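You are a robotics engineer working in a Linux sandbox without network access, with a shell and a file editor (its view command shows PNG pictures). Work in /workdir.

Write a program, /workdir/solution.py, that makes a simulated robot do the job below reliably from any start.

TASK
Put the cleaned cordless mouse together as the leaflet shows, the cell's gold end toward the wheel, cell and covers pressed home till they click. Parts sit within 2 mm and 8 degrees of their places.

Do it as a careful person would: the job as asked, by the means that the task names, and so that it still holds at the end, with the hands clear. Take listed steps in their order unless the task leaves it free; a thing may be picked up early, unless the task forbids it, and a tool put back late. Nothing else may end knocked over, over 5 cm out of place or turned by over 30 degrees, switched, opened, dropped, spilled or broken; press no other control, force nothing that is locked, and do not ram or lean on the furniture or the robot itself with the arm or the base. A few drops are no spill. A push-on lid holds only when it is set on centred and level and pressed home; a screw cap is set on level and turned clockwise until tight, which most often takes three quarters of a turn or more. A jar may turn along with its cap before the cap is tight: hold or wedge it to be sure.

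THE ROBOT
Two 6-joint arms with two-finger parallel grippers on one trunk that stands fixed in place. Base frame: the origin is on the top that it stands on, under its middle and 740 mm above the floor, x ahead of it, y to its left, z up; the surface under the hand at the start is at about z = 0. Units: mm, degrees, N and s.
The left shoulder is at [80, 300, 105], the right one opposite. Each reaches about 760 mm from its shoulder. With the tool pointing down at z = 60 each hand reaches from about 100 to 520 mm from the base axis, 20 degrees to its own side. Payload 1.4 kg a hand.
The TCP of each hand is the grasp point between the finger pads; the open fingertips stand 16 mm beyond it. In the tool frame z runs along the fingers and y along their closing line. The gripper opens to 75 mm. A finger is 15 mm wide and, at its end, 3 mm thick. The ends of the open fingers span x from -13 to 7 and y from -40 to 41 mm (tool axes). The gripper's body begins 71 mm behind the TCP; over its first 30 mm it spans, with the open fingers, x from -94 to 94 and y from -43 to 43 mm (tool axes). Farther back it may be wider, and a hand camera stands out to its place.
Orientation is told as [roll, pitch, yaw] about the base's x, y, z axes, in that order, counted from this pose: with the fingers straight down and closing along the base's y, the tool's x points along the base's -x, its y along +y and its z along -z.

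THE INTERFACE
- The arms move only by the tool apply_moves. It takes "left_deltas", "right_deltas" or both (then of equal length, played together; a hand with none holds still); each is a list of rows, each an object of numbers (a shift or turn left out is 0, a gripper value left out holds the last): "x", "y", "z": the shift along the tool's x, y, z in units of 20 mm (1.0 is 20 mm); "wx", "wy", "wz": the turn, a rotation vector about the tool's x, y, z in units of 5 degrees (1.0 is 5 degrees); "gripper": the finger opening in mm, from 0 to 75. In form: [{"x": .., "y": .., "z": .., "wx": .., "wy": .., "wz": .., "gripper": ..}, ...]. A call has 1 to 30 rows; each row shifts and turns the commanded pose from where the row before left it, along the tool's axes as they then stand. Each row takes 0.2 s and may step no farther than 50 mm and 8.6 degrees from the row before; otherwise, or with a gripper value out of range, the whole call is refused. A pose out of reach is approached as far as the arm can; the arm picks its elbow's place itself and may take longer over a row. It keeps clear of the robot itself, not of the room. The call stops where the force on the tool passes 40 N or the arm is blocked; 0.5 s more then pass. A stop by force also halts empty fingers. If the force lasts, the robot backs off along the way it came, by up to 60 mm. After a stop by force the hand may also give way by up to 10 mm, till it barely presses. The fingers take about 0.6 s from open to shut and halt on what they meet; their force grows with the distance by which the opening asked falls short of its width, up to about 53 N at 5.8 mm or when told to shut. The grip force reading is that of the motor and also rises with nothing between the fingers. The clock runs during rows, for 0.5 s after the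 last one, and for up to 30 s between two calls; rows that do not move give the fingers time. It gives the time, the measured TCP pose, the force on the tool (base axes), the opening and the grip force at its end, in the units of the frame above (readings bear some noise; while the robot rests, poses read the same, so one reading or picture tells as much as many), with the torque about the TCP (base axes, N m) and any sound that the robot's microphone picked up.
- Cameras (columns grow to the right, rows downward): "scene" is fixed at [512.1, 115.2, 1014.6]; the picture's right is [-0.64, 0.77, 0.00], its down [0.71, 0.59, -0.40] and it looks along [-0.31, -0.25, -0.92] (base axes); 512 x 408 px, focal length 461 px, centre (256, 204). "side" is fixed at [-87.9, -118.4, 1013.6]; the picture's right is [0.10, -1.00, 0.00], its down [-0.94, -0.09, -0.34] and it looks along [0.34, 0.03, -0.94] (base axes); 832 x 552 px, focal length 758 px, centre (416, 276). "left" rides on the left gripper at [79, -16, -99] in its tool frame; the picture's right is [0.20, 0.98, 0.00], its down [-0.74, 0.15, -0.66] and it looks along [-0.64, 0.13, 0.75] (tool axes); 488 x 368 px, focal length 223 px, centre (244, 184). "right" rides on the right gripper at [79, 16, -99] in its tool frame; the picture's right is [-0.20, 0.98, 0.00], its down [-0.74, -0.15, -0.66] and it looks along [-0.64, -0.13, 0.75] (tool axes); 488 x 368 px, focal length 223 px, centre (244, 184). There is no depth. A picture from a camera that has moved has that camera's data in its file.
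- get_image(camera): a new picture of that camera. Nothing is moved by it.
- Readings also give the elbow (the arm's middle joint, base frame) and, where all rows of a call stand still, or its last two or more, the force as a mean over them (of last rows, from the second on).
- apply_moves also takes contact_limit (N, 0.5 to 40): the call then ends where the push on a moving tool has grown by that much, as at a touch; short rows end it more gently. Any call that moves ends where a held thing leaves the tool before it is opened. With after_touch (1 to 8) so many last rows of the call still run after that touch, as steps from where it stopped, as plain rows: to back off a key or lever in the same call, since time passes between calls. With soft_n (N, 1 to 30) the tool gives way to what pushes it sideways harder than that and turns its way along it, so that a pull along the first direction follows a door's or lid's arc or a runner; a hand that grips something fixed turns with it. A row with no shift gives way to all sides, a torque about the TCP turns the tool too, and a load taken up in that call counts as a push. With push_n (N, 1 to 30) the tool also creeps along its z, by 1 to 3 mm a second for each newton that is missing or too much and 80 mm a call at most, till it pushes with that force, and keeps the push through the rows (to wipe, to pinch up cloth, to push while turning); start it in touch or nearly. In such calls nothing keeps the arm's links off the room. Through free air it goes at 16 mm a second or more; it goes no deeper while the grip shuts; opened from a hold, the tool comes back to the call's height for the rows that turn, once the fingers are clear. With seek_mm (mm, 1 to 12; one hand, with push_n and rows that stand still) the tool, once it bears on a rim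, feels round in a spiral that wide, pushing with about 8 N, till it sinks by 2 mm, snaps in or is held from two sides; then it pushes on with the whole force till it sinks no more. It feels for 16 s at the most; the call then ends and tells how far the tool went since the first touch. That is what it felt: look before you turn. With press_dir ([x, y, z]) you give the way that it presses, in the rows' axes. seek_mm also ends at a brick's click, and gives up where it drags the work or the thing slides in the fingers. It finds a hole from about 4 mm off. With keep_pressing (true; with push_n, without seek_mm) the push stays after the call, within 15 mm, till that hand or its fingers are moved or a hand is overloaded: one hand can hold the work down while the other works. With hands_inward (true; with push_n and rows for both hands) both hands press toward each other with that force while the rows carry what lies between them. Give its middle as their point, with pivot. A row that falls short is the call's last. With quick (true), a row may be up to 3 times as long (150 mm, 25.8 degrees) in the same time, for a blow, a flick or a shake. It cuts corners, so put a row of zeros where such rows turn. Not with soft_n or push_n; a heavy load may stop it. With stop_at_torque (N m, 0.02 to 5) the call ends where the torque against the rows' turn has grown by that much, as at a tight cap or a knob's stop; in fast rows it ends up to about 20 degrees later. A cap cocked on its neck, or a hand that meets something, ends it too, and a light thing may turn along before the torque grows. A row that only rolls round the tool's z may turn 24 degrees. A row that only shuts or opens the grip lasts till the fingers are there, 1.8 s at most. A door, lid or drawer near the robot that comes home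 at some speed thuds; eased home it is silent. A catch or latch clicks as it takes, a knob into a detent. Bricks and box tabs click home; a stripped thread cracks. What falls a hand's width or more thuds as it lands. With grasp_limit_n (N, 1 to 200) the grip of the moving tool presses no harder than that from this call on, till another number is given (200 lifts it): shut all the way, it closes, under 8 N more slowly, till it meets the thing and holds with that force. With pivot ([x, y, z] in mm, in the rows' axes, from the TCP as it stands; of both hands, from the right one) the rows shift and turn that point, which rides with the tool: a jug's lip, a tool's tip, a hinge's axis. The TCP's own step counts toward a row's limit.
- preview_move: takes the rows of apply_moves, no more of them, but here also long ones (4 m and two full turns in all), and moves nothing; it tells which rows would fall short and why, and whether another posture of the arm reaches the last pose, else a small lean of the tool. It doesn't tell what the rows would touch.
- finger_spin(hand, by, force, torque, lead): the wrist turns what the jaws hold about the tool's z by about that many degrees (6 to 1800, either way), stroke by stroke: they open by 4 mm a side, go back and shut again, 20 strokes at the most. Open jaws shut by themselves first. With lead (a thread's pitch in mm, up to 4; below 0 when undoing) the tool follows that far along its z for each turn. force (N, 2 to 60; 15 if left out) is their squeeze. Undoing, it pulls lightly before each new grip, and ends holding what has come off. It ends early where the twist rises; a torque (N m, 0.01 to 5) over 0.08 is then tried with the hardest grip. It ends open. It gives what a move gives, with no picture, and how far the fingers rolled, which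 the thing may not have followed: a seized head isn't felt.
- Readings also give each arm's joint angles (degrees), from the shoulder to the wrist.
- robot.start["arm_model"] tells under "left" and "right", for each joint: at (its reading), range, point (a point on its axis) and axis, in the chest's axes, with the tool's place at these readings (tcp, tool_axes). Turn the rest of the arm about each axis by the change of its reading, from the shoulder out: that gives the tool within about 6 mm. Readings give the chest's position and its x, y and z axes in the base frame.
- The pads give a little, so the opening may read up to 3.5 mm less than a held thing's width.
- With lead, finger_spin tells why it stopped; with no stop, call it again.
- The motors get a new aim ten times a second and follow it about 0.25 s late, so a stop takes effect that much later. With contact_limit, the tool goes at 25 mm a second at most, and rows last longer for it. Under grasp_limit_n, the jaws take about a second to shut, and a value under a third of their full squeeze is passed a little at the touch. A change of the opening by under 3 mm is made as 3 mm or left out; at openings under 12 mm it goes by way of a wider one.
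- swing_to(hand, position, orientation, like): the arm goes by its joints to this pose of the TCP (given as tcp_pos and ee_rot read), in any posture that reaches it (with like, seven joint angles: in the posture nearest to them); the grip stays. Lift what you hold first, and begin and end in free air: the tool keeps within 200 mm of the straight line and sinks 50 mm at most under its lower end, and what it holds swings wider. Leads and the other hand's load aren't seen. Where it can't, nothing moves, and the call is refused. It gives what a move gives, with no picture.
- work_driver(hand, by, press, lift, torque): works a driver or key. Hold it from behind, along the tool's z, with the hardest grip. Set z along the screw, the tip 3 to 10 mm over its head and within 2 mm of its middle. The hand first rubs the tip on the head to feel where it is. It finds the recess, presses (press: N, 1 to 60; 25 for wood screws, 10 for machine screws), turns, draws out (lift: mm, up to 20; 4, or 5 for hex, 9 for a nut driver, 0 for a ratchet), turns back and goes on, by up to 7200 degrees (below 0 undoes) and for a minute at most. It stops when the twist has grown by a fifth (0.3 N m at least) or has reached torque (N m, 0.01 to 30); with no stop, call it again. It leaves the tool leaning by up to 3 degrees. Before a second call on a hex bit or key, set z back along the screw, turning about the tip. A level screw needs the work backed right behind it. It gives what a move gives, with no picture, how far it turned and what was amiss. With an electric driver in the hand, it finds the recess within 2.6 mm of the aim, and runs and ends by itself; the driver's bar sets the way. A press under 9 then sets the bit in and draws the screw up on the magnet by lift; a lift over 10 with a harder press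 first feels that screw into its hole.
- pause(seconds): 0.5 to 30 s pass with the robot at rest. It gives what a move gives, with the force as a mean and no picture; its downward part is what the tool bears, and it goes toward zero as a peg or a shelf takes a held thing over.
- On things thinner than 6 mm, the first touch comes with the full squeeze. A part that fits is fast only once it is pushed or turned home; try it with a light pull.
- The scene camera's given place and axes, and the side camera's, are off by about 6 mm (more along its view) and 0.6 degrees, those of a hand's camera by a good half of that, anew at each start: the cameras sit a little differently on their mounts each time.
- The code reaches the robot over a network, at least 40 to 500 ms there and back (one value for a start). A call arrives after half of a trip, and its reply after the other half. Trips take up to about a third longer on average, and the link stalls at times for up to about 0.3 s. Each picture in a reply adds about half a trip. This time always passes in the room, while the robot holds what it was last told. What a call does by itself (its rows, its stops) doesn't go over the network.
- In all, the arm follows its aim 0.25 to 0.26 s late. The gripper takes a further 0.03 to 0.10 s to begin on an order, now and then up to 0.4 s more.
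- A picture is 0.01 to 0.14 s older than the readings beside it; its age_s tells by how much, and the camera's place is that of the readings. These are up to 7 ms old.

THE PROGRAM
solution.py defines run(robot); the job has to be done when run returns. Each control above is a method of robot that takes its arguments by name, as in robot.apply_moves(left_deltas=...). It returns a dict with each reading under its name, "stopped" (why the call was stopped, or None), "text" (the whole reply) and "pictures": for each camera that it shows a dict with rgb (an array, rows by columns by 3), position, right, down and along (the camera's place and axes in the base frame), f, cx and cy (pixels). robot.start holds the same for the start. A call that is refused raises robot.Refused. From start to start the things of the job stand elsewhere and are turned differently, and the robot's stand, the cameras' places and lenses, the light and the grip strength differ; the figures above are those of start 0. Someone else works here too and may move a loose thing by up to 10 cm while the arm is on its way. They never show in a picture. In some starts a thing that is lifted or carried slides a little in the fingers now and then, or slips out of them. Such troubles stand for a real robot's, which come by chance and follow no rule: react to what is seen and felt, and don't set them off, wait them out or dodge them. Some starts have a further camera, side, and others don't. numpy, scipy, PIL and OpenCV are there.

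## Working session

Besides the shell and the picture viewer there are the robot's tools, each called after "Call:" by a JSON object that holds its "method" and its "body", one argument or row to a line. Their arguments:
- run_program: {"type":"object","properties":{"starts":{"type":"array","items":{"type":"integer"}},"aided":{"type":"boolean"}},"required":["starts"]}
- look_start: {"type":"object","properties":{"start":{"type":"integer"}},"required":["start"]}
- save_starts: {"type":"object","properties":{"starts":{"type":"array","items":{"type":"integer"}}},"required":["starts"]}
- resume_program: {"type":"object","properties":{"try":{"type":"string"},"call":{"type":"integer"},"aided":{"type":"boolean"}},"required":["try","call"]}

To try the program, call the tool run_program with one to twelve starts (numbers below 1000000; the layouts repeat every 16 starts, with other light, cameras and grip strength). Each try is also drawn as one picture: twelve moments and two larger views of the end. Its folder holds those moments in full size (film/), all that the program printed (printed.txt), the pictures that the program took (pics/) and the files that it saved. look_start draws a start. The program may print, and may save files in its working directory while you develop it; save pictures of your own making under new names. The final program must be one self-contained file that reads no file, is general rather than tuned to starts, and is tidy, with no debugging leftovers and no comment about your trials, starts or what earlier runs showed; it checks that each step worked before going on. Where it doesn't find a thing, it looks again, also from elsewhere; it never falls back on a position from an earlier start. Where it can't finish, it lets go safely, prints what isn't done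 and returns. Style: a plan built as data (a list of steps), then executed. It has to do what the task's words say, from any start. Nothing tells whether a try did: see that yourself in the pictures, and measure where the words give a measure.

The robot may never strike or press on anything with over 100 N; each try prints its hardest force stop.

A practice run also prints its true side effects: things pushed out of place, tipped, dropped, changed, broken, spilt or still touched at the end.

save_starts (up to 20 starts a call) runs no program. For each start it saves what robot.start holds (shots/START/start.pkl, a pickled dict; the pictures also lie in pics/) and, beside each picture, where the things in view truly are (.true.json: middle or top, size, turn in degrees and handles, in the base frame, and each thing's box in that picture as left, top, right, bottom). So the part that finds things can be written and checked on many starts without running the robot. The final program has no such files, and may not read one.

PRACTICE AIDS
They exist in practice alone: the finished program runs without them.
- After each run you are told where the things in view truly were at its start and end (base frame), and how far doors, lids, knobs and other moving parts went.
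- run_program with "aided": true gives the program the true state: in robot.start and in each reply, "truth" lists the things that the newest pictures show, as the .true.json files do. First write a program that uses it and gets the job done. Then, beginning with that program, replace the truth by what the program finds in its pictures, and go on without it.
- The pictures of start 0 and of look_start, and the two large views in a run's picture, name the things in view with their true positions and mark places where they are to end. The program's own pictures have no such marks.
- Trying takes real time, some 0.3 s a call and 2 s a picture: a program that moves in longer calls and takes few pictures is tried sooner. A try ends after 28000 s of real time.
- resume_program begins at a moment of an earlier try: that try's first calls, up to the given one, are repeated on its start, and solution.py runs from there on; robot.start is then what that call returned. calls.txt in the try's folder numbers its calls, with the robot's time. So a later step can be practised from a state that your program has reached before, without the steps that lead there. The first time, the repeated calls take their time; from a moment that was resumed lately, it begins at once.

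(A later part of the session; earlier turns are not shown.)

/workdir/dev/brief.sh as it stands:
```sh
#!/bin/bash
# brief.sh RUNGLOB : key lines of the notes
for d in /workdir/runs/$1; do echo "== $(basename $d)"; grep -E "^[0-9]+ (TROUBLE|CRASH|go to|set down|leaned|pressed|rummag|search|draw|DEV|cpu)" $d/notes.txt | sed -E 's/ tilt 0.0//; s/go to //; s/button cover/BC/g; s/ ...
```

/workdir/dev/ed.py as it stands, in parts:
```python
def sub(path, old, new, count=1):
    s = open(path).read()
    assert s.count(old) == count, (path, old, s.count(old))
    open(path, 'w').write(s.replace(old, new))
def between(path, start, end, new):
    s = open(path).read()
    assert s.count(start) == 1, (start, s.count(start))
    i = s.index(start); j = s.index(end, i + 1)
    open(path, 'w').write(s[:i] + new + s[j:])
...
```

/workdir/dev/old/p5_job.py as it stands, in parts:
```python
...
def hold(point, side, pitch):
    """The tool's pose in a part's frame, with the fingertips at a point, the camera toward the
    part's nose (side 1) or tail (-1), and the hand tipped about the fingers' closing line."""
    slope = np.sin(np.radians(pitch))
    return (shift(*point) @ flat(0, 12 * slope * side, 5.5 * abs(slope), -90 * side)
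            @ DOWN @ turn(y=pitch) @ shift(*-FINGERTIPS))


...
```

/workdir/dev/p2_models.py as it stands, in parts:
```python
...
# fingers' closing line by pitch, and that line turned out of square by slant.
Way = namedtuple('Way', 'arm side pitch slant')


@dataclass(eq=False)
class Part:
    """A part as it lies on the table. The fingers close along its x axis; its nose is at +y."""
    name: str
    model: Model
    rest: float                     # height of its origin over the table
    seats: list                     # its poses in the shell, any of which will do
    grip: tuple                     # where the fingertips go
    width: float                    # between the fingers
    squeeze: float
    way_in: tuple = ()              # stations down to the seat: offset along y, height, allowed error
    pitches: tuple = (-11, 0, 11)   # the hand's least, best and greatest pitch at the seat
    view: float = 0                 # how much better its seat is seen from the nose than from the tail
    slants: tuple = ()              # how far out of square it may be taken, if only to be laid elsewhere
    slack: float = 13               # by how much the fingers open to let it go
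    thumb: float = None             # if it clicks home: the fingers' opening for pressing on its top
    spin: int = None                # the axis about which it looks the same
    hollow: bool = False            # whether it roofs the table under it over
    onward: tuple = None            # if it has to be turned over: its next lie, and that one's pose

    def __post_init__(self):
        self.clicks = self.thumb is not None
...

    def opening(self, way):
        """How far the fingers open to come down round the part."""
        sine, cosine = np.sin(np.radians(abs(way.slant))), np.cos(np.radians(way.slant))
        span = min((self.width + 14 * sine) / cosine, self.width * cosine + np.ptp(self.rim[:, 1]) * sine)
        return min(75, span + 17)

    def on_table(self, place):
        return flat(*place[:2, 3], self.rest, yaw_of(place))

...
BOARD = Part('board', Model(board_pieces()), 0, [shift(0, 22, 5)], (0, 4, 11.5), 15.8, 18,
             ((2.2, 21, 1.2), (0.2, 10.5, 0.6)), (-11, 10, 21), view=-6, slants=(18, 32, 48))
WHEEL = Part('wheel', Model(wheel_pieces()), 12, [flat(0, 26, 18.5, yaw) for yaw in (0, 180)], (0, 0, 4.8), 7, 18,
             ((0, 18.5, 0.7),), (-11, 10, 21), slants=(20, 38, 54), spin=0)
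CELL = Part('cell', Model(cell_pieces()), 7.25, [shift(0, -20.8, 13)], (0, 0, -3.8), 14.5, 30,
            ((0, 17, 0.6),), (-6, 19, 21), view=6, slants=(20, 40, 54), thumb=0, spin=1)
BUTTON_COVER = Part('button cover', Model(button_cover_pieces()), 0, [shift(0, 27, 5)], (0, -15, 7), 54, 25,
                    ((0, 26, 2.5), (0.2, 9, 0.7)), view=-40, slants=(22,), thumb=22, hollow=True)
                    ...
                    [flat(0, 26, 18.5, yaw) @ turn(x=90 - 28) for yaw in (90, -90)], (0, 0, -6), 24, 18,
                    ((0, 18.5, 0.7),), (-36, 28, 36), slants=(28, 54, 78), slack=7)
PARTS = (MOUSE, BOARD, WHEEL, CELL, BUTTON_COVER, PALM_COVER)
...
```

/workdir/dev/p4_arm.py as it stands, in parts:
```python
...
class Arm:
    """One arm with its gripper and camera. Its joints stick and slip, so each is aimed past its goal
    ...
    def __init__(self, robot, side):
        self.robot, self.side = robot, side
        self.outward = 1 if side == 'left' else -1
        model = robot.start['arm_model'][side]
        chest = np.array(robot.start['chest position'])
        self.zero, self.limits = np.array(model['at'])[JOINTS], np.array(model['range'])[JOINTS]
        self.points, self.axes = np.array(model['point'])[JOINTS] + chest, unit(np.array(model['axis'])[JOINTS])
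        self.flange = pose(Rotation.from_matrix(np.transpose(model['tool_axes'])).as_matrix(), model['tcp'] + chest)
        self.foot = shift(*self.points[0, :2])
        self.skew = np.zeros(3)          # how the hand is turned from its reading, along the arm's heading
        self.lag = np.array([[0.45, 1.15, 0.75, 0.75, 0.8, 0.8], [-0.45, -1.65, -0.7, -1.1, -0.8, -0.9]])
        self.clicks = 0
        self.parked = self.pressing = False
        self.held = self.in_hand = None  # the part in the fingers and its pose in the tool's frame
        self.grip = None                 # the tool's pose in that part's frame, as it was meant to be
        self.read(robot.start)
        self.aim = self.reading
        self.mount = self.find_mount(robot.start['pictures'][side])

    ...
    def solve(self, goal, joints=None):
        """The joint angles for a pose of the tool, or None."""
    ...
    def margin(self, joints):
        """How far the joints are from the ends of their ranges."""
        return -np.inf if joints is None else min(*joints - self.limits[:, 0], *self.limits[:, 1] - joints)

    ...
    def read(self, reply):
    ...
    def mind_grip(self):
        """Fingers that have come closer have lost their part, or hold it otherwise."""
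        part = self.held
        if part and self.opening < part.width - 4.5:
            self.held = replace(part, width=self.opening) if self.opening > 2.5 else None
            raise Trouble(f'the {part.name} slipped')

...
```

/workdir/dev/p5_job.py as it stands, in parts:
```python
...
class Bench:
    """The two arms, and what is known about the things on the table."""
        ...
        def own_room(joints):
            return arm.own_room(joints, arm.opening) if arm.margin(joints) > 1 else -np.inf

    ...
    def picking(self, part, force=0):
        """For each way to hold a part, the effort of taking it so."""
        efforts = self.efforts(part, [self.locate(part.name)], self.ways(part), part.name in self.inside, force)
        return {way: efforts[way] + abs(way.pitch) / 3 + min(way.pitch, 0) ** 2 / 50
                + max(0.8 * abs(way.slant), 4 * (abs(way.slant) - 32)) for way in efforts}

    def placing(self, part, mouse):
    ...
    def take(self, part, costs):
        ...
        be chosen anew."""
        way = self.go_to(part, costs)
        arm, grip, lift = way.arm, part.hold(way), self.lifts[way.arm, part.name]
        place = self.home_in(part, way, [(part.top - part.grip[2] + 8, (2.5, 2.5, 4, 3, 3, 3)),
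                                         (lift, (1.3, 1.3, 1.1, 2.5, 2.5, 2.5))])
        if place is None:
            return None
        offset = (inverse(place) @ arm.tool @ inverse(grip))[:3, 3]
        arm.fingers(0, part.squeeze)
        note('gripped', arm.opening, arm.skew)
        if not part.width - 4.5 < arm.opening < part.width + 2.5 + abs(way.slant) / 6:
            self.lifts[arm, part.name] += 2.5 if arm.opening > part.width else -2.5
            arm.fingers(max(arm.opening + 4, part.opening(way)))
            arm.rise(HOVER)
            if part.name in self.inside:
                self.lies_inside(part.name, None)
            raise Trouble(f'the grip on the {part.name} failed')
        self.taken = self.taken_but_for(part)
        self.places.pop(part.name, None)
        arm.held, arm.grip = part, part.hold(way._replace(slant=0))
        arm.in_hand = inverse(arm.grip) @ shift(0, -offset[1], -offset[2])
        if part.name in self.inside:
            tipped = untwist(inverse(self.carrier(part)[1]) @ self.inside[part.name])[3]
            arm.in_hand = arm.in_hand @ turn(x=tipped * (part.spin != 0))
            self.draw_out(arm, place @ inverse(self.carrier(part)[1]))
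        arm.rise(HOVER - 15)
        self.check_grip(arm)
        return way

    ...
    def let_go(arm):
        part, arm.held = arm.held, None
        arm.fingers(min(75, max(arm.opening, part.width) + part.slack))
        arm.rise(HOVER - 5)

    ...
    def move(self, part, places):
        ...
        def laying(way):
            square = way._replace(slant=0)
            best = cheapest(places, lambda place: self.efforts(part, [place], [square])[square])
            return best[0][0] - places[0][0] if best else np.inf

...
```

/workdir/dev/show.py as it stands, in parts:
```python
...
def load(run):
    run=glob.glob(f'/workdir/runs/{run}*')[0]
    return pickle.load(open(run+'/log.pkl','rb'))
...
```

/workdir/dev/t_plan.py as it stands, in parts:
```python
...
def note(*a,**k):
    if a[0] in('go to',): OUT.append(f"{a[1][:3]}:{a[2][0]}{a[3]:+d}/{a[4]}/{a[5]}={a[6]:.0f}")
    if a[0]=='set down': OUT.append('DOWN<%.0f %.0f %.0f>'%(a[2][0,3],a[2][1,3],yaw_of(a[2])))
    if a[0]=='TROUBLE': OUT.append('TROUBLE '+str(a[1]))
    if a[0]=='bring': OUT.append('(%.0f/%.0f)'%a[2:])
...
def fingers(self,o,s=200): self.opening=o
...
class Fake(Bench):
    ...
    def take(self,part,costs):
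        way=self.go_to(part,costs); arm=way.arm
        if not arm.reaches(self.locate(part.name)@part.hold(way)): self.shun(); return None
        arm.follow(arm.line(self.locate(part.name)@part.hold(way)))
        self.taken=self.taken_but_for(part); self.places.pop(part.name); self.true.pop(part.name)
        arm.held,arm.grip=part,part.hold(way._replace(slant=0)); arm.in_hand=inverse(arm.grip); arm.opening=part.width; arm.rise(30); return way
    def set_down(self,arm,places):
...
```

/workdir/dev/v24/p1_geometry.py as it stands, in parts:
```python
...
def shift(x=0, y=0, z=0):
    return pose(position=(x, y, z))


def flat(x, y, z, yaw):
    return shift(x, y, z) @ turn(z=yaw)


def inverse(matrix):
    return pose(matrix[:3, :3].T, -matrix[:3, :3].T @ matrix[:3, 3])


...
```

Call:
{"method": "run_program", "body": {
  "starts": [139,132,138,140,128,129,131,133,136,141,142,143]
}}

```text
start 139: the program ran to its end; ended at 608 s after 312 calls; force stops 0; side effects: none; picture: runs/030_start139/film.png
truly, at the start (base frame, mm): mouse bottom shell middle [189.0, -41.0, 10.0], turned -84.0 degrees; mouse board middle [120.0, -230.0, 8.0], turned -122.0 degrees; mouse wheel middle [216.0, -214.0, 12.0], turned -62.0 degrees; penlight cell middle [338.0, 15.0, 7.0], turned -51.0 degrees; button cover middle [327.0, -147.0, 14.0], turned -126.0 degrees; palm cover middle [167.0, -375.0, 15.0], turned -140.0 degrees; cell rest middle [218.0, 130.0, 3.0], turned -90.0 degrees; wheel holder middle [268.0, 55.0, 5.0], turned -90.0 degrees; leaflet middle [535.0, -33.0, 133.0], turned -79.0 degrees
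truly, at the end (base frame, mm): mouse bottom shell middle [187.0, -42.0, 10.0], turned -83.0 degrees; mouse board middle [209.0, -40.0, 13.0], turned -86.0 degrees; mouse wheel middle [213.0, -40.0, 19.0], turned -83.0 degrees; penlight cell middle [167.0, -44.0, 13.0], turned -82.0 degrees; button cover middle [214.0, -38.0, 20.0], turned -82.0 degrees; palm cover middle [160.0, -45.0, 20.0], turned -83.0 degrees; scorched cell middle [229.0, 535.0, 13.0], turned -90.0 degrees; spare cell rest middle [228.0, 535.0, 3.0], turned -90.0 degrees; pack cover middle [228.0, 750.0, 20.0], turned -90.0 degrees; battery pack shell middle [228.0, 750.0, 16.0], turned -90.0 degrees; cell rest middle [218.0, 130.0, 3.0], turned -90.0 degrees

start 132: the program ran to its end; ended at 571 s after 272 calls; force stops 0; side effects: none; picture: runs/030_start132/film.png
truly, at the start (base frame, mm): mouse bottom shell middle [232.0, -50.0, 10.0], turned 178.0 degrees; mouse board middle [167.0, 295.0, 8.0], turned 85.0 degrees; mouse wheel middle [191.0, 83.0, 12.0], turned 69.0 degrees; penlight cell middle [321.0, 42.0, 7.0], turned -95.0 degrees; button cover middle [332.0, -63.0, 14.0], turned 149.0 degrees; palm cover middle [280.0, -232.0, 15.0], turned -111.0 degrees; wheel holder middle [318.0, 205.0, 5.0], turned -90.0 degrees; cell rest middle [268.0, 280.0, 3.0], turned -90.0 degrees; leaflet middle [550.0, -4.0, 133.0], turned -98.0 degrees
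truly, at the end (base frame, mm): mouse bottom shell middle [232.0, -50.0, 10.0], turned 178.0 degrees; mouse board middle [231.0, -72.0, 13.0], turned 178.0 degrees; mouse wheel middle [231.0, -76.0, 19.0], turned -4.0 degrees; penlight cell middle [233.0, -29.0, 13.0], turned -2.0 degrees; button cover middle [231.0, -77.0, 20.0], turned 177.0 degrees; palm cover middle [233.0, -23.0, 20.0], turned 177.0 degrees; cell rest middle [268.0, 280.0, 3.0], turned -90.0 degrees; wheel holder middle [318.0, 205.0, 5.0], turned -90.0 degrees; pack cover middle [278.0, 900.0, 20.0], turned -90.0 degrees; battery pack shell middle [278.0, 900.0, 16.0], turned -90.0 degrees

start 138: the program ran to its end; ended at 617 s after 337 calls; force stops 0; side effects: none; picture: runs/030_start138/film.png
truly, at the start (base frame, mm): mouse bottom shell middle [149.0, -34.0, 10.0], turned -164.0 degrees; mouse board middle [354.0, 133.0, 8.0], turned 162.0 degrees; mouse wheel middle [301.0, 23.0, 12.0], turned 137.0 degrees; penlight cell middle [139.0, 321.0, 7.0], turned 174.0 degrees; button cover middle [81.0, 135.0, 14.0], turned -135.0 degrees; palm cover middle [245.0, -75.0, 15.0], turned -160.0 degrees; wheel holder middle [318.0, 205.0, 5.0], turned -90.0 degrees; cell rest middle [268.0, 280.0, 3.0], turned -90.0 degrees; leaflet middle [575.0, 33.0, 133.0], turned -87.0 degrees; scorched cell middle [279.0, 685.0, 13.0], turned -90.0 degrees; spare cell rest middle [278.0, 685.0, 3.0], turned -90.0 degrees
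truly, at the end (base frame, mm): mouse bottom shell middle [210.0, 19.0, 10.0], turned 125.0 degrees; mouse board middle [191.0, 6.0, 13.0], turned 125.0 degrees; mouse wheel middle [188.0, 4.0, 19.0], turned 125.0 degrees; penlight cell middle [129.0, 321.0, 7.0], turned 151.0 degrees; button cover middle [81.0, 135.0, 14.0], turned -135.0 degrees; palm cover middle [245.0, -75.0, 15.0], turned -160.0 degrees; scorched cell middle [279.0, 685.0, 13.0], turned -90.0 degrees; spare cell rest middle [278.0, 685.0, 3.0], turned -90.0 degrees; cell rest middle [268.0, 280.0, 3.0], turned -90.0 degrees; wheel holder middle [318.0, 205.0, 5.0], turned -90.0 degrees; battery pack shell middle [278.0, 900.0, 16.0], turned -90.0 degrees
Gave up: no hand reaches the cell. Not done: press the cell in, gold end toward the wheel; press the button cover on; press the palm cover on

start 140: the program ran to its end; ended at 614 s after 291 calls; force stops 0; side effects: none; picture: runs/030_start140/film.png
truly, at the start (base frame, mm): mouse bottom shell middle [158.0, 21.0, 10.0], turned -129.0 degrees; mouse board middle [187.0, 141.0, 8.0], turned -171.0 degrees; mouse wheel middle [248.0, 134.0, 12.0], turned 124.0 degrees; penlight cell middle [162.0, 260.0, 7.0], turned -97.0 degrees; button cover middle [333.0, 106.0, 14.0], turned 156.0 degrees; palm cover middle [61.0, -121.0, 15.0], turned -156.0 degrees; wheel holder middle [268.0, 255.0, 5.0], turned -90.0 degrees; cell rest middle [218.0, 330.0, 3.0], turned -90.0 degrees; leaflet middle [499.0, 14.0, 133.0], turned -94.0 degrees
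truly, at the end (base frame, mm): mouse bottom shell middle [210.0, 7.0, 10.0], turned -90.0 degrees; mouse board middle [232.0, 8.0, 13.0], turned -90.0 degrees; mouse wheel middle [236.0, 8.0, 19.0], turned -90.0 degrees; penlight cell middle [189.0, 8.0, 14.0], turned -90.0 degrees; button cover middle [237.0, 7.0, 20.0], turned -90.0 degrees; palm cover middle [183.0, 8.0, 20.0], turned -91.0 degrees; cell rest middle [218.0, 330.0, 3.0], turned -90.0 degrees; wheel holder middle [268.0, 255.0, 5.0], turned -90.0 degrees

start 128: the program ran to its end; ended at 704 s after 333 calls; force stops 0; side effects: none; picture: runs/030_start128/film.png
truly, at the start (base frame, mm): mouse bottom shell middle [265.0, 178.0, 10.0], turned -116.0 degrees; mouse board middle [192.0, -316.0, 8.0], turned -93.0 degrees; mouse wheel middle [285.0, -147.0, 12.0], turned 2.0 degrees; penlight cell middle [198.0, -60.0, 7.0], turned -169.0 degrees; button cover middle [237.0, -216.0, 14.0], turned 116.0 degrees; palm cover middle [274.0, -318.0, 15.0], turned 163.0 degrees; leaflet middle [570.0, -262.0, 133.0], turned -87.0 degrees; scorched cell middle [279.0, 485.0, 13.0], turned -90.0 degrees; spare cell rest middle [278.0, 485.0, 3.0], turned -90.0 degrees; cell rest middle [268.0, 80.0, 3.0], turned -90.0 degrees; wheel holder middle [318.0, 5.0, 5.0], turned -90.0 degrees; battery pack shell middle [278.0, 700.0, 16.0], turned -90.0 degrees; leaflet middle [587.0, 700.0, 133.0], turned -90.0 degrees
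truly, at the end (base frame, mm): mouse bottom shell middle [350.0, -99.0, 10.0], turned 45.0 degrees; mouse board middle [334.0, -83.0, 13.0], turned 46.0 degrees; mouse wheel middle [331.0, -81.0, 19.0], turned -134.0 degrees; penlight cell middle [365.0, -113.0, 13.0], turned 45.0 degrees; button cover middle [331.0, -80.0, 20.0], turned 45.0 degrees; palm cover middle [369.0, -118.0, 20.0], turned 45.0 degrees; scorched cell middle [279.0, 485.0, 13.0], turned -90.0 degrees; spare cell rest middle [278.0, 485.0, 3.0], turned -90.0 degrees; battery pack shell middle [278.0, 700.0, 16.0], turned -90.0 degrees

start 129: the program ran to its end; ended at 944 s after 422 calls; force stops 0; side effects: none; picture: runs/030_start129/film.png
truly, at the start (base frame, mm): mouse bottom shell middle [414.0, 114.0, 10.0], turned 15.0 degrees; mouse board middle [235.0, 119.0, 8.0], turned -179.0 degrees; mouse wheel middle [265.0, -25.0, 12.0], turned 175.0 degrees; penlight cell middle [231.0, 351.0, 7.0], turned -73.0 degrees; button cover middle [376.0, -58.0, 14.0], turned 5.0 degrees; palm cover middle [173.0, -168.0, 15.0], turned -126.0 degrees; wheel holder middle [318.0, 205.0, 5.0], turned -90.0 degrees; cell rest middle [268.0, 280.0, 3.0], turned -90.0 degrees; leaflet middle [606.0, 52.0, 133.0], turned -94.0 degrees
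truly, at the end (base frame, mm): mouse bottom shell middle [218.0, 43.0, 10.0], turned -76.0 degrees; mouse board middle [240.0, 49.0, 13.0], turned -76.0 degrees; mouse wheel middle [243.0, 50.0, 19.0], turned -75.0 degrees; penlight cell middle [198.0, 38.0, 13.0], turned -75.0 degrees; button cover middle [244.0, 50.0, 20.0], turned -76.0 degrees; palm cover middle [192.0, 37.0, 20.0], turned -75.0 degrees; cell rest middle [268.0, 280.0, 3.0], turned -90.0 degrees; wheel holder middle [318.0, 205.0, 5.0], turned -90.0 degrees; pack cover middle [278.0, 900.0, 20.0], turned -90.0 degrees; battery pack shell middle [278.0, 900.0, 16.0], turned -90.0 degrees

start 131: the program ran to its end; ended at 872 s after 369 calls; force stops 0; side effects: none; picture: runs/030_start131/film.png
truly, at the start (base frame, mm): mouse bottom shell middle [278.0, 72.0, 10.0], turned -178.0 degrees; mouse board middle [208.0, -94.0, 8.0], turned 15.0 degrees; mouse wheel middle [166.0, 41.0, 12.0], turned 65.0 degrees; penlight cell middle [383.0, 21.0, 7.0], turned -104.0 degrees; button cover middle [357.0, -104.0, 14.0], turned -161.0 degrees; palm cover middle [285.0, -233.0, 15.0], turned 48.0 degrees; wheel holder middle [318.0, 205.0, 5.0], turned -90.0 degrees; cell rest middle [268.0, 280.0, 3.0], turned -90.0 degrees; leaflet middle [596.0, 17.0, 133.0], turned -96.0 degrees
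truly, at the end (base frame, mm): mouse bottom shell middle [250.0, 6.0, 10.0], turned -118.0 degrees; mouse board middle [269.0, -5.0, 13.0], turned -119.0 degrees; mouse wheel middle [272.0, -8.0, 19.0], turned 62.0 degrees; penlight cell middle [231.0, 15.0, 13.0], turned -117.0 degrees; button cover middle [274.0, -7.0, 20.0], turned -118.0 degrees; palm cover middle [226.0, 18.0, 20.0], turned -118.0 degrees; cell rest middle [268.0, 280.0, 3.0], turned -90.0 degrees; wheel holder middle [318.0, 205.0, 5.0], turned -90.0 degrees; pack cover middle [278.0, 900.0, 20.0], turned -90.0 degrees; battery pack shell middle [278.0, 900.0, 16.0], turned -90.0 degrees

start 133: the program ran to its end; ended at 520 s after 273 calls; force stops 0; side effects: none; picture: runs/030_start133/film.png
truly, at the start (base frame, mm): mouse bottom shell middle [262.0, -134.0, 10.0], turned 168.0 degrees; mouse board middle [172.0, 137.0, 8.0], turned -119.0 degrees; mouse wheel middle [231.0, 24.0, 12.0], turned -141.0 degrees; penlight cell middle [323.0, 34.0, 7.0], turned -8.0 degrees; button cover middle [292.0, 141.0, 14.0], turned -73.0 degrees; palm cover middle [143.0, -88.0, 15.0], turned -67.0 degrees; wheel holder middle [218.0, 205.0, 5.0], turned -90.0 degrees; cell rest middle [168.0, 280.0, 3.0], turned -90.0 degrees; leaflet middle [476.0, 15.0, 133.0], turned -84.0 degrees
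truly, at the end (base frame, mm): mouse bottom shell middle [272.0, -52.0, 10.0], turned 106.0 degrees; mouse board middle [251.0, -58.0, 13.0], turned 106.0 degrees; mouse wheel middle [248.0, -59.0, 19.0], turned -74.0 degrees; penlight cell middle [292.0, -46.0, 13.0], turned 105.0 degrees; button cover middle [246.0, -60.0, 20.0], turned 106.0 degrees; palm cover middle [298.0, -44.0, 20.0], turned 106.0 degrees; cell rest middle [168.0, 280.0, 3.0], turned -90.0 degrees; wheel holder middle [218.0, 205.0, 5.0], turned -90.0 degrees

start 136: the program ran to its end; ended at 640 s after 265 calls; force stops 0; side effects: none; picture: runs/030_start136/film.png
truly, at the start (base frame, mm): mouse bottom shell middle [204.0, -49.0, 10.0], turned 173.0 degrees; mouse board middle [461.0, 182.0, 8.0], turned 124.0 degrees; mouse wheel middle [323.0, 61.0, 12.0], turned -102.0 degrees; penlight cell middle [374.0, 159.0, 7.0], turned 10.0 degrees; button cover middle [168.0, 212.0, 14.0], turned -113.0 degrees; palm cover middle [308.0, -151.0, 15.0], turned 135.0 degrees; cell rest middle [268.0, 230.0, 3.0], turned -90.0 degrees; wheel holder middle [318.0, 155.0, 5.0], turned -90.0 degrees; leaflet middle [599.0, 23.0, 133.0], turned -91.0 degrees; scorched cell middle [279.0, 635.0, 13.0], turned -90.0 degrees; spare cell rest middle [278.0, 635.0, 3.0], turned -90.0 degrees
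truly, at the end (base frame, mm): mouse bottom shell middle [214.0, -6.0, 10.0], turned 91.0 degrees; mouse board middle [192.0, -6.0, 13.0], turned 90.0 degrees; mouse wheel middle [188.0, -6.0, 19.0], turned 89.0 degrees; penlight cell middle [235.0, -5.0, 13.0], turned 91.0 degrees; button cover middle [187.0, -6.0, 20.0], turned 90.0 degrees; palm cover middle [241.0, -5.0, 20.0], turned 91.0 degrees; scorched cell middle [279.0, 635.0, 13.0], turned -90.0 degrees; spare cell rest middle [278.0, 635.0, 3.0], turned -90.0 degrees; cell rest middle [268.0, 230.0, 3.0], turned -90.0 degrees; pack cover middle [278.0, 850.0, 20.0], turned -90.0 degrees; battery pack shell middle [278.0, 850.0, 16.0], turned -90.0 degrees

start 141: the program ran to its end; ended at 1353 s after 493 calls; force stops 0; side effects: none; picture: runs/030_start141/film.png
truly, at the start (base frame, mm): mouse bottom shell middle [255.0, -35.0, 10.0], turned -25.0 degrees; mouse board middle [341.0, -147.0, 8.0], turned 43.0 degrees; mouse wheel middle [348.0, 104.0, 12.0], turned 159.0 degrees; penlight cell middle [215.0, 322.0, 7.0], turned -58.0 degrees; button cover middle [127.0, -182.0, 14.0], turned -8.0 degrees; palm cover middle [291.0, -232.0, 15.0], turned -136.0 degrees; wheel holder middle [268.0, 155.0, 5.0], turned -90.0 degrees; cell rest middle [218.0, 230.0, 3.0], turned -90.0 degrees; leaflet middle [525.0, 37.0, 133.0], turned -96.0 degrees; scorched cell middle [229.0, 635.0, 13.0], turned -90.0 degrees; spare cell rest middle [228.0, 635.0, 3.0], turned -90.0 degrees
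truly, at the end (base frame, mm): mouse bottom shell middle [223.0, -8.0, 10.0], turned 88.0 degrees; mouse board middle [201.0, -8.0, 13.0], turned 89.0 degrees; mouse wheel middle [198.0, -8.0, 19.0], turned -91.0 degrees; penlight cell middle [244.0, -9.0, 14.0], turned 89.0 degrees; button cover middle [196.0, -8.0, 20.0], turned 88.0 degrees; palm cover middle [250.0, -9.0, 20.0], turned 88.0 degrees; scorched cell middle [229.0, 635.0, 13.0], turned -90.0 degrees; spare cell rest middle [228.0, 635.0, 3.0], turned -90.0 degrees; cell rest middle [218.0, 230.0, 3.0], turned -90.0 degrees; pack cover middle [228.0, 850.0, 20.0], turned -90.0 degrees; battery pack shell middle [228.0, 850.0, 16.0], turned -90.0 degrees; wheel holder middle [268.0, 155.0, 5.0], turned -90.0 degrees

start 142: the program ran to its end; ended at 430 s after 224 calls; force stops 0; side effects: none; picture: runs/030_start142/film.png
truly, at the start (base frame, mm): mouse bottom shell middle [88.0, 131.0, 10.0], turned 170.0 degrees; mouse board middle [101.0, -10.0, 8.0], turned -134.0 degrees; mouse wheel middle [247.0, 91.0, 12.0], turned -167.0 degrees; penlight cell middle [284.0, -22.0, 7.0], turned 61.0 degrees; button cover middle [154.0, -128.0, 14.0], turned 63.0 degrees; palm cover middle [320.0, -112.0, 15.0], turned -177.0 degrees; cell rest middle [268.0, 230.0, 3.0], turned -90.0 degrees; wheel holder middle [318.0, 155.0, 5.0], turned -90.0 degrees; leaflet middle [593.0, -109.0, 133.0], turned -94.0 degrees; scorched cell middle [279.0, 635.0, 13.0], turned -90.0 degrees; spare cell rest middle [278.0, 635.0, 3.0], turned -90.0 degrees
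truly, at the end (base frame, mm): mouse bottom shell middle [188.0, 42.0, 10.0], turned -135.0 degrees; mouse board middle [203.0, 26.0, 13.0], turned -138.0 degrees; mouse wheel middle [206.0, 23.0, 19.0], turned -135.0 degrees; penlight cell middle [173.0, 57.0, 13.0], turned -136.0 degrees; button cover middle [207.0, 23.0, 20.0], turned -134.0 degrees; palm cover middle [169.0, 62.0, 20.0], turned -135.0 degrees; scorched cell middle [279.0, 635.0, 13.0], turned -90.0 degrees; spare cell rest middle [278.0, 635.0, 3.0], turned -90.0 degrees; cell rest middle [268.0, 230.0, 3.0], turned -90.0 degrees

start 143: the program ran to its end; ended at 651 s after 322 calls; force stops 0; side effects: none; picture: runs/030_start143/film.png
truly, at the start (base frame, mm): mouse bottom shell middle [180.0, -224.0, 10.0], turned 153.0 degrees; mouse board middle [438.0, -169.0, 8.0], turned -7.0 degrees; mouse wheel middle [323.0, 177.0, 12.0], turned -68.0 degrees; penlight cell middle [320.0, -94.0, 7.0], turned 45.0 degrees; button cover middle [193.0, -30.0, 14.0], turned 56.0 degrees; palm cover middle [295.0, -200.0, 15.0], turned 77.0 degrees; leaflet middle [609.0, -199.0, 133.0], turned -84.0 degrees; scorched cell middle [279.0, 485.0, 13.0], turned -90.0 degrees; spare cell rest middle [278.0, 485.0, 3.0], turned -90.0 degrees; cell rest middle [268.0, 80.0, 3.0], turned -90.0 degrees; wheel holder middle [318.0, 5.0, 5.0], turned -90.0 degrees; pack cover middle [278.0, 700.0, 20.0], turned -90.0 degrees; battery pack shell middle [278.0, 700.0, 16.0], turned -90.0 degrees; leaflet middle [587.0, 700.0, 133.0], turned -90.0 degrees
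truly, at the end (base frame, mm): mouse bottom shell middle [182.0, 106.0, 10.0], turned 120.0 degrees; mouse board middle [162.0, 95.0, 13.0], turned 119.0 degrees; mouse wheel middle [158.0, 92.0, 19.0], turned -61.0 degrees; penlight cell middle [199.0, 116.0, 13.0], turned 120.0 degrees; button cover middle [158.0, 92.0, 20.0], turned 119.0 degrees; palm cover middle [205.0, 119.0, 20.0], turned 120.0 degrees; scorched cell middle [279.0, 485.0, 13.0], turned -90.0 degrees; spare cell rest middle [278.0, 485.0, 3.0], turned -90.0 degrees; pack cover middle [278.0, 700.0, 20.0], turned -90.0 degrees; battery pack shell middle [278.0, 700.0, 16.0], turned -90.0 degrees
```

```bash
cd /workdir/dev; export OMP_NUM_THREADS=1; ./brief.sh '030_start1[24][91]' ; ./brief.sh 030_start131; sed -n '/bring cell/,$p' ../runs/030_start138/notes.txt | grep -vE "survey|rummage" | cut -c1-130 | head -50; c=$(grep "examine cell" ../runs/030_start132/notes.txt | tail -1 | cut -d' ' -f1); python3 show.py 030_start132 $c 140 400 2 raw
```

```text
== 030_start129
9 mouse L 1 0 0 8|28 set down mouse <210 40 0 yaw -75> [0 0 0] 0|39 board L -1 10 0 9|70 wheel L -1 0 0 14|102 cell L -1 19 0 12|130 9-|133 17-|139 cell L 1 0 0 0|146 pressed+|154 BC R -1 0 0 3|169 !! the BC has slid in the fingers|174 !! the BC slipped|182 BC L 1 10 0 118|208 set down BC <310 -20 0 yaw 150> [0 0 0] 16|219 BC L 1 40 0 18|235 !! the BC slipped|243 BC L -1 -40 0 53|265 set down BC <250 -60 0 yaw 90> [13 0 8] 40|282 BC R 1 27 0 110|296 set down BC <230 -40 0 yaw 90> [7 -0 5] -40|314 BC L -1 0 0 23|354 9+|363 PC R -1 0 0 42|393 9-|396 17-|405 PC L 1 0 0 0|418 pressed+|422 cpu 204|
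== 030_start141
9 mouse L 1 0 0 1|22 set down mouse <210 -20 0 yaw 90> [0 0 0] -0|37 board R -1 10 0 5|86 wheel L 1 10 0 5|132 cell L -1 19 0 14|153 !! the cell has slid in the fingers|161 set down cell <230 80 7 yaw 90> [0 0 0] 33|173 cell L 1 19 0 14|199 9+|219 BC L 1 -34 -22 117|230 !! no hand reaches the BC|234 mouse R 1 19 0 6|235 rummage 0 0 <207 2 0 yaw 91 tilt 2>|235 rummaged BC- 0 0 0 [1 28 -6 5 -4 -0]|243 mouse L -1 19 0 6|244 rummage 0 0 <202 -18 4 yaw 91 tilt 1>|244 rummaged BC- 0 0 0 [1 25 3 -4 2 -3]|270 BC R -1 40 -22 673|285 set down BC <310 60 0 yaw -120> [0 0 0] 37|299 BC L -1 0 0 12|313 !! the BC slipped|319 mouse R 1 19 0 6|320 rummage 0 0 <210 3 -0 yaw 92 tilt 0>|320 rummaged BC- 0 0 0 [-3 25 1 -0 7 -2]|328 mouse L -1 19 0 6|329 rummage 0 0 <203 -20 4 yaw 91 tilt 0>|329 rummaged BC+ 0 0 0 [48 -66 5 -12 26 -136]|337 BC R -1 0 0 26|395 9+|401 PC R 1 0 0 14|460 9-|463 17-|473 PC L 1 0 0 0|489 pressed+|493 cpu 400|
== 030_start131
9 mouse L -1 0 0 4|17 mouse L -1 0 0 0|29 set down mouse <250 0 0 yaw -120> [0 0 0] 0|44 board R -1 10 0 5|109 wheel R -1 10 0 3|146 cell R 1 10 0 31|186 9+|193 BC R -1 0 0 0|218 9+|224 PC R 1 0 0 0|233 !! the PC has slid in the fingers|238 !! the PC slipped|245 PC R -1 40 0 16|259 set down PC <230 -80 0 yaw 0> [0 10 6] -40|276 PC L 1 -34 0 97|295 set down PC <230 -100 0 yaw -90> [6 0 4] 40|311 PC R -1 0 0 42|337 9-|340 17-|349 PC L -1 0 0 0|365 pressed+|369 cpu 160|
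90 bring cell inf 0.00
100 go to cell left 1 34 -40 76.84
101 spot cell 7 0.87 0.89 <134.3 322.9 12.3 yaw 174.0 tilt 2.9>
102 bring cell inf 5.00
115 go to cell left 1 40 -40 112.89
116 spot cell 7 0.88 0.93 <133.9 325.1 10.9 yaw 173.9 tilt 0.1>
117 near [1.0 0.5 -33.0 0.2 0.1 -0.3]
120 track cell 0.84 0.90 [-1.9 1.4 0.3 -0.1 0.0 0.3]
120 near [3.2 -1.1 0.4 0.3 -0.3 0.4]
120 near [3.2 -1.1 -18.5 0.3 -0.3 0.4]
125 track cell 0.83 0.92 [-0.7 0.9 -0.5 0.3 -0.0 -0.3]
125 near [0.1 -0.9 -0.1 -1.0 0.7 -0.5]
126 gripped 0.00 [1.2 -0.8 0.2]
128 TROUBLE the grip on the cell failed
128 bring cell inf 9.82
149 go to cell left 1 40 -40 714.60
150 spot cell 7 0.86 0.92 <124.2 325.7 11.5 yaw 151.1 tilt 0.4>
150 bring cell inf 10.00
157 TROUBLE no hand reaches the cell
161 go to mouse left 1 19 0 6.33
165 go to mouse left -1 19 0 27.33
170 bring cell inf 6.45
180 TROUBLE no hand reaches the cell
184 go to mouse left 1 19 0 6.33
188 go to mouse left -1 19 0 26.94
193 bring cell inf 7.32
210 TROUBLE no hand reaches the cell
214 search cell 0.00 None
217 search cell 0.00 None
220 search cell 0.00 None
223 search cell 0.00 None
226 search cell 0.00 None
229 search cell 0.00 None
235 search cell 0.53 <92.3 163.0 6.2 yaw 121.0 tilt 0.1>
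238 search cell 0.00 None
241 search cell 0.00 None
244 search cell 0.00 None
247 search cell 0.00 None
250 search cell 0.56 <74.0 -407.2 -3.4 yaw 87.1 tilt 0.0>
253 bring cell inf 7.32
263 TROUBLE no hand reaches the cell
267 search cell 0.00 None
270 search cell 0.00 None
273 search cell 0.00 None
276 search cell 0.00 None
279 search cell 0.00 None
282 search cell 0.00 None
288 search cell 0.55 <93.6 162.9 4.4 yaw 138.0 tilt 0.1>
291 search cell 0.00 None
294 search cell 0.00 None
```

View /workdir/w/a.png

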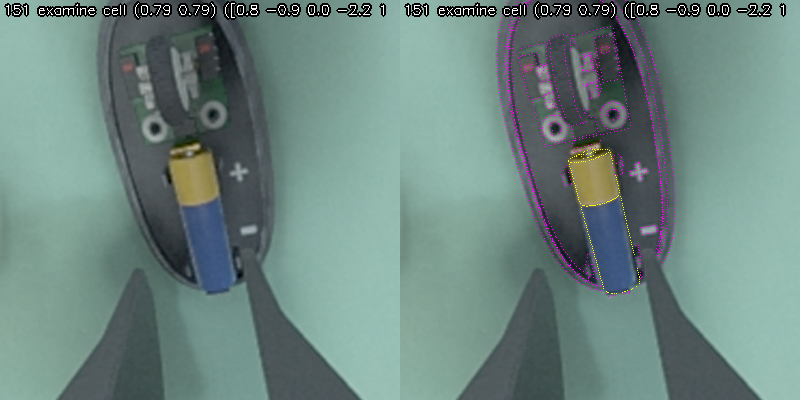

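```bash
cd /workdir/dev; export OMP_NUM_THREADS=1; cat > e9.py <<'EOF'
from ed import *
between(M, """    def opening(self, way):""", """    def on_table(""", '''    def span(self, way):
        """How wide the part is between fingers that hold it so."""
        sine, cosine = np.sin(np.radians(abs(way.slant))), np.cos(np.radians(way.slant))
        return min((self.width + 14 * sine) / cosine, self.width * cosine + np.ptp(self.rim[:, 1]) * sine)

    def opening(self, way):
        """How far the fingers open to come down round the part."""
        return min(75, self.span(way) + 17)

''')
sub(M, """Way = namedtuple('Way', 'arm side pitch slant')
""", '''Way = namedtuple('Way', 'arm side pitch slant')


def squared(way):
    """The way in which a part that is taken out of square comes to be held."""
    return way._replace(slant=90 * round(way.slant / 90))
''')
sub(M, "slants=(18, 32, 48))", "slants=(18, 32, 44))")
sub(M, "slants=(20, 38, 54), spin=0", "slants=(20, 38, 90), spin=0")
sub(M, "slants=(20, 40, 54), thumb", "slants=(20, 38, 90), thumb")
sub(M, "slants=(28, 54, 78), slack", "slants=(24, 66, 90), slack")
sub(M, "# how far out of square it may be taken, if only to be laid elsewhere", "# other slants at which it may be taken, only to be laid elsewhere")
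sub(J, """                + max(0.8 * abs(way.slant), 4 * (abs(way.slant) - 32)) for way in efforts}
""", """                + abs(way.slant - squared(way).slant) ** 1.5 / 5.5 + abs(squared(way).slant) / 3 for way in efforts}
""")
sub(J, """        arm.fingers(0, part.squeeze)
        note('gripped', arm.opening, arm.skew)
        if not part.width - 4.5 < arm.opening < part.width + 2.5 + abs(way.slant) / 6:
            self.lifts[arm, part.name] += 2.5 if arm.opening > part.width else -2.5
""", """        arm.fingers(0, part.squeeze)
        width = part.span(squared(way))
        note('gripped', arm.opening, arm.skew)
        if not width - 4.5 < arm.opening < width + 2.5 + abs(way.slant - squared(way).slant) / 6:
            self.lifts[arm, part.name] += 2.5 if arm.opening > width else -2.5
""")
sub(J, """        arm.held, arm.grip = part, part.hold(way._replace(slant=0))
        arm.in_hand = inverse(arm.grip) @ shift(0, -offset[1], -offset[2])
""", """        arm.held, arm.width, arm.grip = part, width, part.hold(squared(way))
        closing = arm.grip[:3, 1]
        arm.in_hand = inverse(arm.grip) @ shift(*(offset @ closing) * closing - offset)
""")
sub(J, "max(arm.opening, part.width) + part.slack", "max(arm.opening, arm.width) + part.slack")
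sub(J, """            square = way._replace(slant=0)
""", """            square = squared(way)
""")
sub(A, """        if part and self.opening < part.width - 4.5:
            self.held = replace(part, width=self.opening) if self.opening > 2.5 else None
""", """        if part and self.opening < self.width - 4.5:
            self.held, self.width = part if self.opening > 2.5 else None, self.opening
""")
sub(A, """        self.grip = None     """, """        self.width = 0                   # of that part, between the fingers
        self.grip = None     """)
EOF
python3 e9.py; grep -n "width" p4_arm.py p5_job.py | cut -c1-150; sed -i 's/arm.held,arm.grip=part,part.hold(way._replace(slant=0)); arm.in_hand=inverse(arm.grip); arm.opening=part.width/arm.held,arm.grip=part,part.hold(squared(way)); arm.in_hand=inverse(arm.grip); arm.opening=arm.width=part.span(squared(way))/' t_plan.py; (timeout 550 python3 t_plan.py '[2,10,0,4]' > /tmp/a.txt 2>&1 & timeout 550 python3 t_plan.py '[11,12,13,9]' > /tmp/b.txt 2>&1; wait; cat /tmp/a.txt /tmp/b.txt); sed -n '/^19[0-9] /,/^290 /p' ../runs/030_start141/notes.txt | grep -E "bring|go to|spot|TROUBLE|survey" | cut -c1-130
```

```text
p4_arm.py:37:        self.width = 0                   # of that part, between the fingers
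p4_arm.py:157:        self.opening = reply[self.side + '_grip_width']
p4_arm.py:183:        if part and self.opening < self.width - 4.5:
p4_arm.py:184:            self.held, self.width = part if self.opening > 2.5 else None, self.opening
p5_job.py:552:        width = part.span(squared(way))
p5_job.py:554:        if not width - 4.5 < arm.opening < width + 2.5 + abs(way.slant - squared(way).slant) / 6:
p5_job.py:555:            self.lifts[arm, part.name] += 2.5 if arm.opening > width else -2.5
p5_job.py:563:        arm.held, arm.width, arm.grip = part, width, part.hold(squared(way))
p5_job.py:594:        arm.fingers(min(75, max(arm.opening, arm.width) + part.slack))
2 mou:r-1/0/0=0 DOWN<210 -60 -60> (5/0) boa:l-1/10/0=5 (3/0) whe:l+1/10/0=3 (88/6) cel:r-1/-27/38=693 DOWN<170 60 -30> (15/6) cel:l-1/19/0=15 (2/0) but:r-1/0/0=2 (88/0) pal:r-1/0/-22=30 DOWN<170 40 30> (2/0) pal:l+1/0/0=2 25s
10 mou:l-1/0/0=0 DOWN<210 80 -120> (5/1) boa:l-1/10/0=5 (8/1) whe:l+1/10/0=8 (inf/7) cel:l+1/27/-38=681 DOWN<190 0 90> (18/7) cel:r-1/19/0=18 (22/0) but:l-1/0/0=22 (3/1) pal:r+1/0/0=3 22s
0 (inf/0) boa:r-1/19/-18=33 DOWN<170 40 -120> (5/0) boa:l-1/10/0=5 (inf/3) whe:r-1/0/0=2 DOWN<190 20 90> (8/3) whe:l+1/10/0=8 (32/12) cel:l-1/0/0=32 (inf/0) but:r+1/0/0=0 DOWN<210 0 -120> (2/0) but:l-1/0/0=2 (inf/40) pal:r+1/0/0=0 DOWN<210 0 120> (42/40) pal:l-1/0/0=42 26s
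4 (inf/6) boa:l+1/34/0=54 DOWN<170 -180 120> (11/6) boa:r+1/10/0=11 (5/1) whe:r+1/10/0=5 (34/16) cel:l-1/0/0=34 (21/13) but:l-1/-10/0=21 (inf/0) pal:r-1/0/0=2 DOWN<190 80 60> (0/0) pal:r+1/0/0=0 21s
11 (inf/0) boa:r-1/19/32=68 DOWN<170 60 -120> (3/0) boa:r-1/10/0=3 (3/0) whe:r-1/10/0=3 (30/6) cel:l-1/10/0=30 (2/0) but:r-1/0/0=2 (69/13) pal:r-1/0/0=69 19s
12 mou:l-1/0/0=2 DOWN<210 20 -90> (3/0) boa:l-1/10/0=3 (6/2) whe:l+1/10/0=6 (44/6) TROUBLE no hand reaches the cell (76/12) cel:l-1/27/20=43 DOWN<210 100 90> (21/12) cel:r-1/19/0=21 (2/0) but:l-1/0/0=2 (32/2) pal:r+1/0/0=32 22s
13 mou:l+1/0/0=1 DOWN<210 -20 90> (5/0) boa:r-1/10/0=5 (5/0) whe:l+1/10/0=5 (12/6) cel:l-1/19/0=12 (inf/2) but:r-1/27/-22=63 DOWN<310 60 -150> (4/2) but:l-1/0/0=4 (14/0) pal:r+1/0/0=14 19s
9 mou:r+1/-10/0=5 DOWN<210 -20 90> (12/0) boa:l-1/10/0=12 (3/0) whe:l+1/10/0=3 (12/6) cel:l-1/19/0=12 (20/2) but:l-1/0/0=20 (19/0) pal:l+1/0/0=19 16s
202 bring button cover inf 4.39
219 go to button cover left 1 -34 -22 117.12
220 spot button cover 29 0.77 0.83 <152.5 -249.9 19.1 yaw -4.9 tilt 2.1>
220 bring button cover inf 4.39
230 TROUBLE no hand reaches the button cover
234 go to mouse right 1 19 0 6.47
243 go to mouse left -1 19 0 6.33
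249 survey scene button cover 29 0.88 <160.0 -237.5 -1.2 yaw -3.5 tilt 0.5>
249 bring button cover 121.20 10.42
270 go to button cover right -1 40 -22 673.16
271 spot button cover 29 0.85 0.92 <154.8 -230.2 -3.8 yaw -3.7 tilt 2.5>
293 bring button cover 12.42 10.42
299 go to button cover left -1 0 0 12.42
300 spot button cover 29 0.88 0.95 <315.2 47.4 1.4 yaw -118.7 tilt 1.9>
313 TROUBLE the button cover slipped
319 go to mouse right 1 19 0 6.54
328 go to mouse left -1 19 0 6.33
334 survey scene button cover 29 0.92 <307.0 51.1 -0.9 yaw -113.5 tilt 0.6>
334 bring button cover 26.69 20.61
337 go to button cover right -1 0 0 26.69
338 spot button cover 29 0.88 0.92 <308.6 62.9 2.9 yaw -113.5 tilt 2.0>
356 spot mouse 30 0.81 0.79 <209.7 10.6 5.1 yaw 92.2 tilt 0.8>
398 bring palm cover 14.86 0.00
401 go to palm cover right 1 0 0 14.86
402 spot palm cover 29 0.79 0.79 <291.5 -226.1 0.1 yaw -136.7 tilt 1.2>
421 spot mouse 34 0.74 0.73 <213.7 4.3 2.8 yaw 92.4 tilt 0.4>
473 go to palm cover left 1 0 0 0.00
475 spot mouse 36 0.89 0.84 <216.6 -18.8 5.4 yaw 87.4 tilt 0.1>
```

```bash
cd /workdir/dev; export OMP_NUM_THREADS=1; cat > t_loose.py <<'EOF'
import sys
from dv import *
def note(*a,**k): pass
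exec(open('p4_arm.py').read()); exec(open('p5_job.py').read())
Arm.find_mount=lambda s,p:np.eye(4)
s=pickle.load(open('../shots/10/start.pkl','rb')); R=type('R',(),dict(start=s)); B=Bench(R)
print(B.arms[0].foot[:3,3])
for part,place in ((CELL,flat(139,321,7.25,174)),(CELL,flat(134,323,7.25,174)),(CELL,flat(49,-79,7,7)),(replace(BUTTON_COVER,slants=(22,90)),flat(155,-235,0,-4))):
    B.places={part.name:place}; p=B.picking(part); out=[]
    for e,way in by_cost((e,w) for w,e in p.items())[:12]:
        arm=way.arm; tool=place@part.hold(way); j=arm.solve(tool); op=part.opening(way)
        out.append((round(e),arm.side[0],*way[1:],round(arm.own_room(j,op)),round(arm.own_room(arm.solve(shift(z=45)@tool,j),op))))
    print(part.name,place[:2,3],out)
    for pitch in (0,10,19,27,34,40):
      for sl in (90,-90):
        way=Way(B.arms[0 if place[1,3]>0 else 1],1,pitch,sl); arm=way.arm; tool=place@part.hold(way); j=arm.solve(tool); op=part.opening(way)
        if j is not None: print('   ',pitch,sl,round(arm.margin(j)),round(arm.own_room(j,op)),round(arm.own_room(arm.solve(shift(z=45)@tool,j),op)),end=';')
    print()
EOF
python3 t_loose.py
```

```text
[ 60.1 300.2   0. ]
cell [139. 321.] [(80, 'l', 1, 19, -38, 5, 7), (81, 'l', 1, 27, -38, 8, 11), (83, 'l', 1, 19, -20, -2, -1), (87, 'l', 1, 34, -38, 10, 11), (88, 'l', 1, 27, -20, -2, 3), (95, 'l', 1, 34, -20, -2, 6), (98, 'l', 1, 40, -38, 13, 11), (101, 'l', 1, 10, -20, -4, -6), (104, 'l', 1, 40, -20, -2, 9), (110, 'l', 1, 10, -38, -3, 2), (126, 'l', 1, 0, -38, -7, -3), (130, 'l', -1, 40, 90, -2, -4)]
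    0 90 -19 -61 -55;    0 -90 23 -44 -24;    10 90 4 -55 -61;    10 -90 27 -43 -24;    19 90 4 -56 -73;    19 -90 25 -35 -18;    27 90 8 -64 -78;    27 -90 23 -23 -12;    34 90 1 -73 -76;    34 -90 21 -10 -7;    40 90 -3 -76 -68;    40 -90 19 -2 -4;
cell [134. 323.] [(87, 'l', 1, 27, -38, 4, 6), (92, 'l', 1, 34, -38, 6, 6), (98, 'l', 1, 19, -38, 0, 5), (101, 'l', 1, 19, -20, -6, -4), (104, 'l', 1, 40, -38, 9, 6), (108, 'l', 1, 27, -20, -6, 0), (116, 'l', 1, 34, -20, -6, 4), (125, 'l', 1, 40, -20, -6, 6), (130, 'l', 1, 10, -38, -7, 0)]
    0 90 -13 -63 -57;    0 -90 23 -41 -24;    10 90 4 -57 -65;    10 -90 27 -41 -24;    19 90 5 -56 -76;    19 -90 25 -35 -22;    27 90 8 -64 -79;    27 -90 23 -26 -15;    34 90 1 -73 -77;    34 -90 21 -14 -11;    40 90 -3 -76 -68;    40 -90 19 -6 -7;
cell [ 49. -79.] [(46, 'l', 1, 0, -20, 6, 17), (59, 'l', 1, 0, 0, -2, -2), (81, 'l', 1, 19, 90, 1, 3), (81, 'l', -1, 19, -90, 1, 3), (82, 'r', 1, 19, 90, 1, 3), (82, 'r', -1, 19, -90, 1, 3), (84, 'r', 1, 10, 90, 0, 4), (84, 'r', -1, 10, -90, 0, 4), (84, 'l', 1, 10, 90, 0, 4), (84, 'l', -1, 10, -90, 0, 4), (85, 'l', 1, 0, 38, 1, 15), (86, 'l', 1, 27, 90, 0, 3)]
    0 90 38 -5 4;    0 -90 36 -27 -4;    10 90 36 0 4;    10 -90 38 -32 -8;    19 90 35 1 3;    19 -90 37 -35 -12;    27 90 32 0 3;    27 -90 36 -37 -15;    34 90 30 0 3;    34 -90 34 -38 -18;    40 90 27 0 3;    40 -90 32 -37 -22;
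button cover [ 155. -235.] [(48, 'r', 1, 19, 90, 20, 27), (48, 'r', -1, 19, -90, 20, 27), (49, 'r', 1, 27, 90, 26, 28), (49, 'r', -1, 27, -90, 26, 28), (52, 'r', 1, 10, 90, 14, 22), (52, 'r', -1, 10, -90, 14, 22), (54, 'r', 1, 34, 90, 29, 28), (54, 'r', -1, 34, -90, 29, 28), (61, 'r', 1, 0, 90, 5, 17), (61, 'r', -1, 0, -90, 5, 17), (63, 'r', -1, 10, 0, -2, 2), (66, 'r', -1, 19, 0, -2, 7)]
    0 90 27 5 17;    0 -90 -11 -52 -44;    10 90 28 14 22;    10 -90 11 -52 -55;    19 90 25 20 27;    19 -90 13 -47 -55;    27 90 22 26 28;    27 -90 11 -57 -54;    34 90 20 29 28;    34 -90 9 -68 -55;    40 90 17 32 28;    40 -90 9 -76 -53;
```

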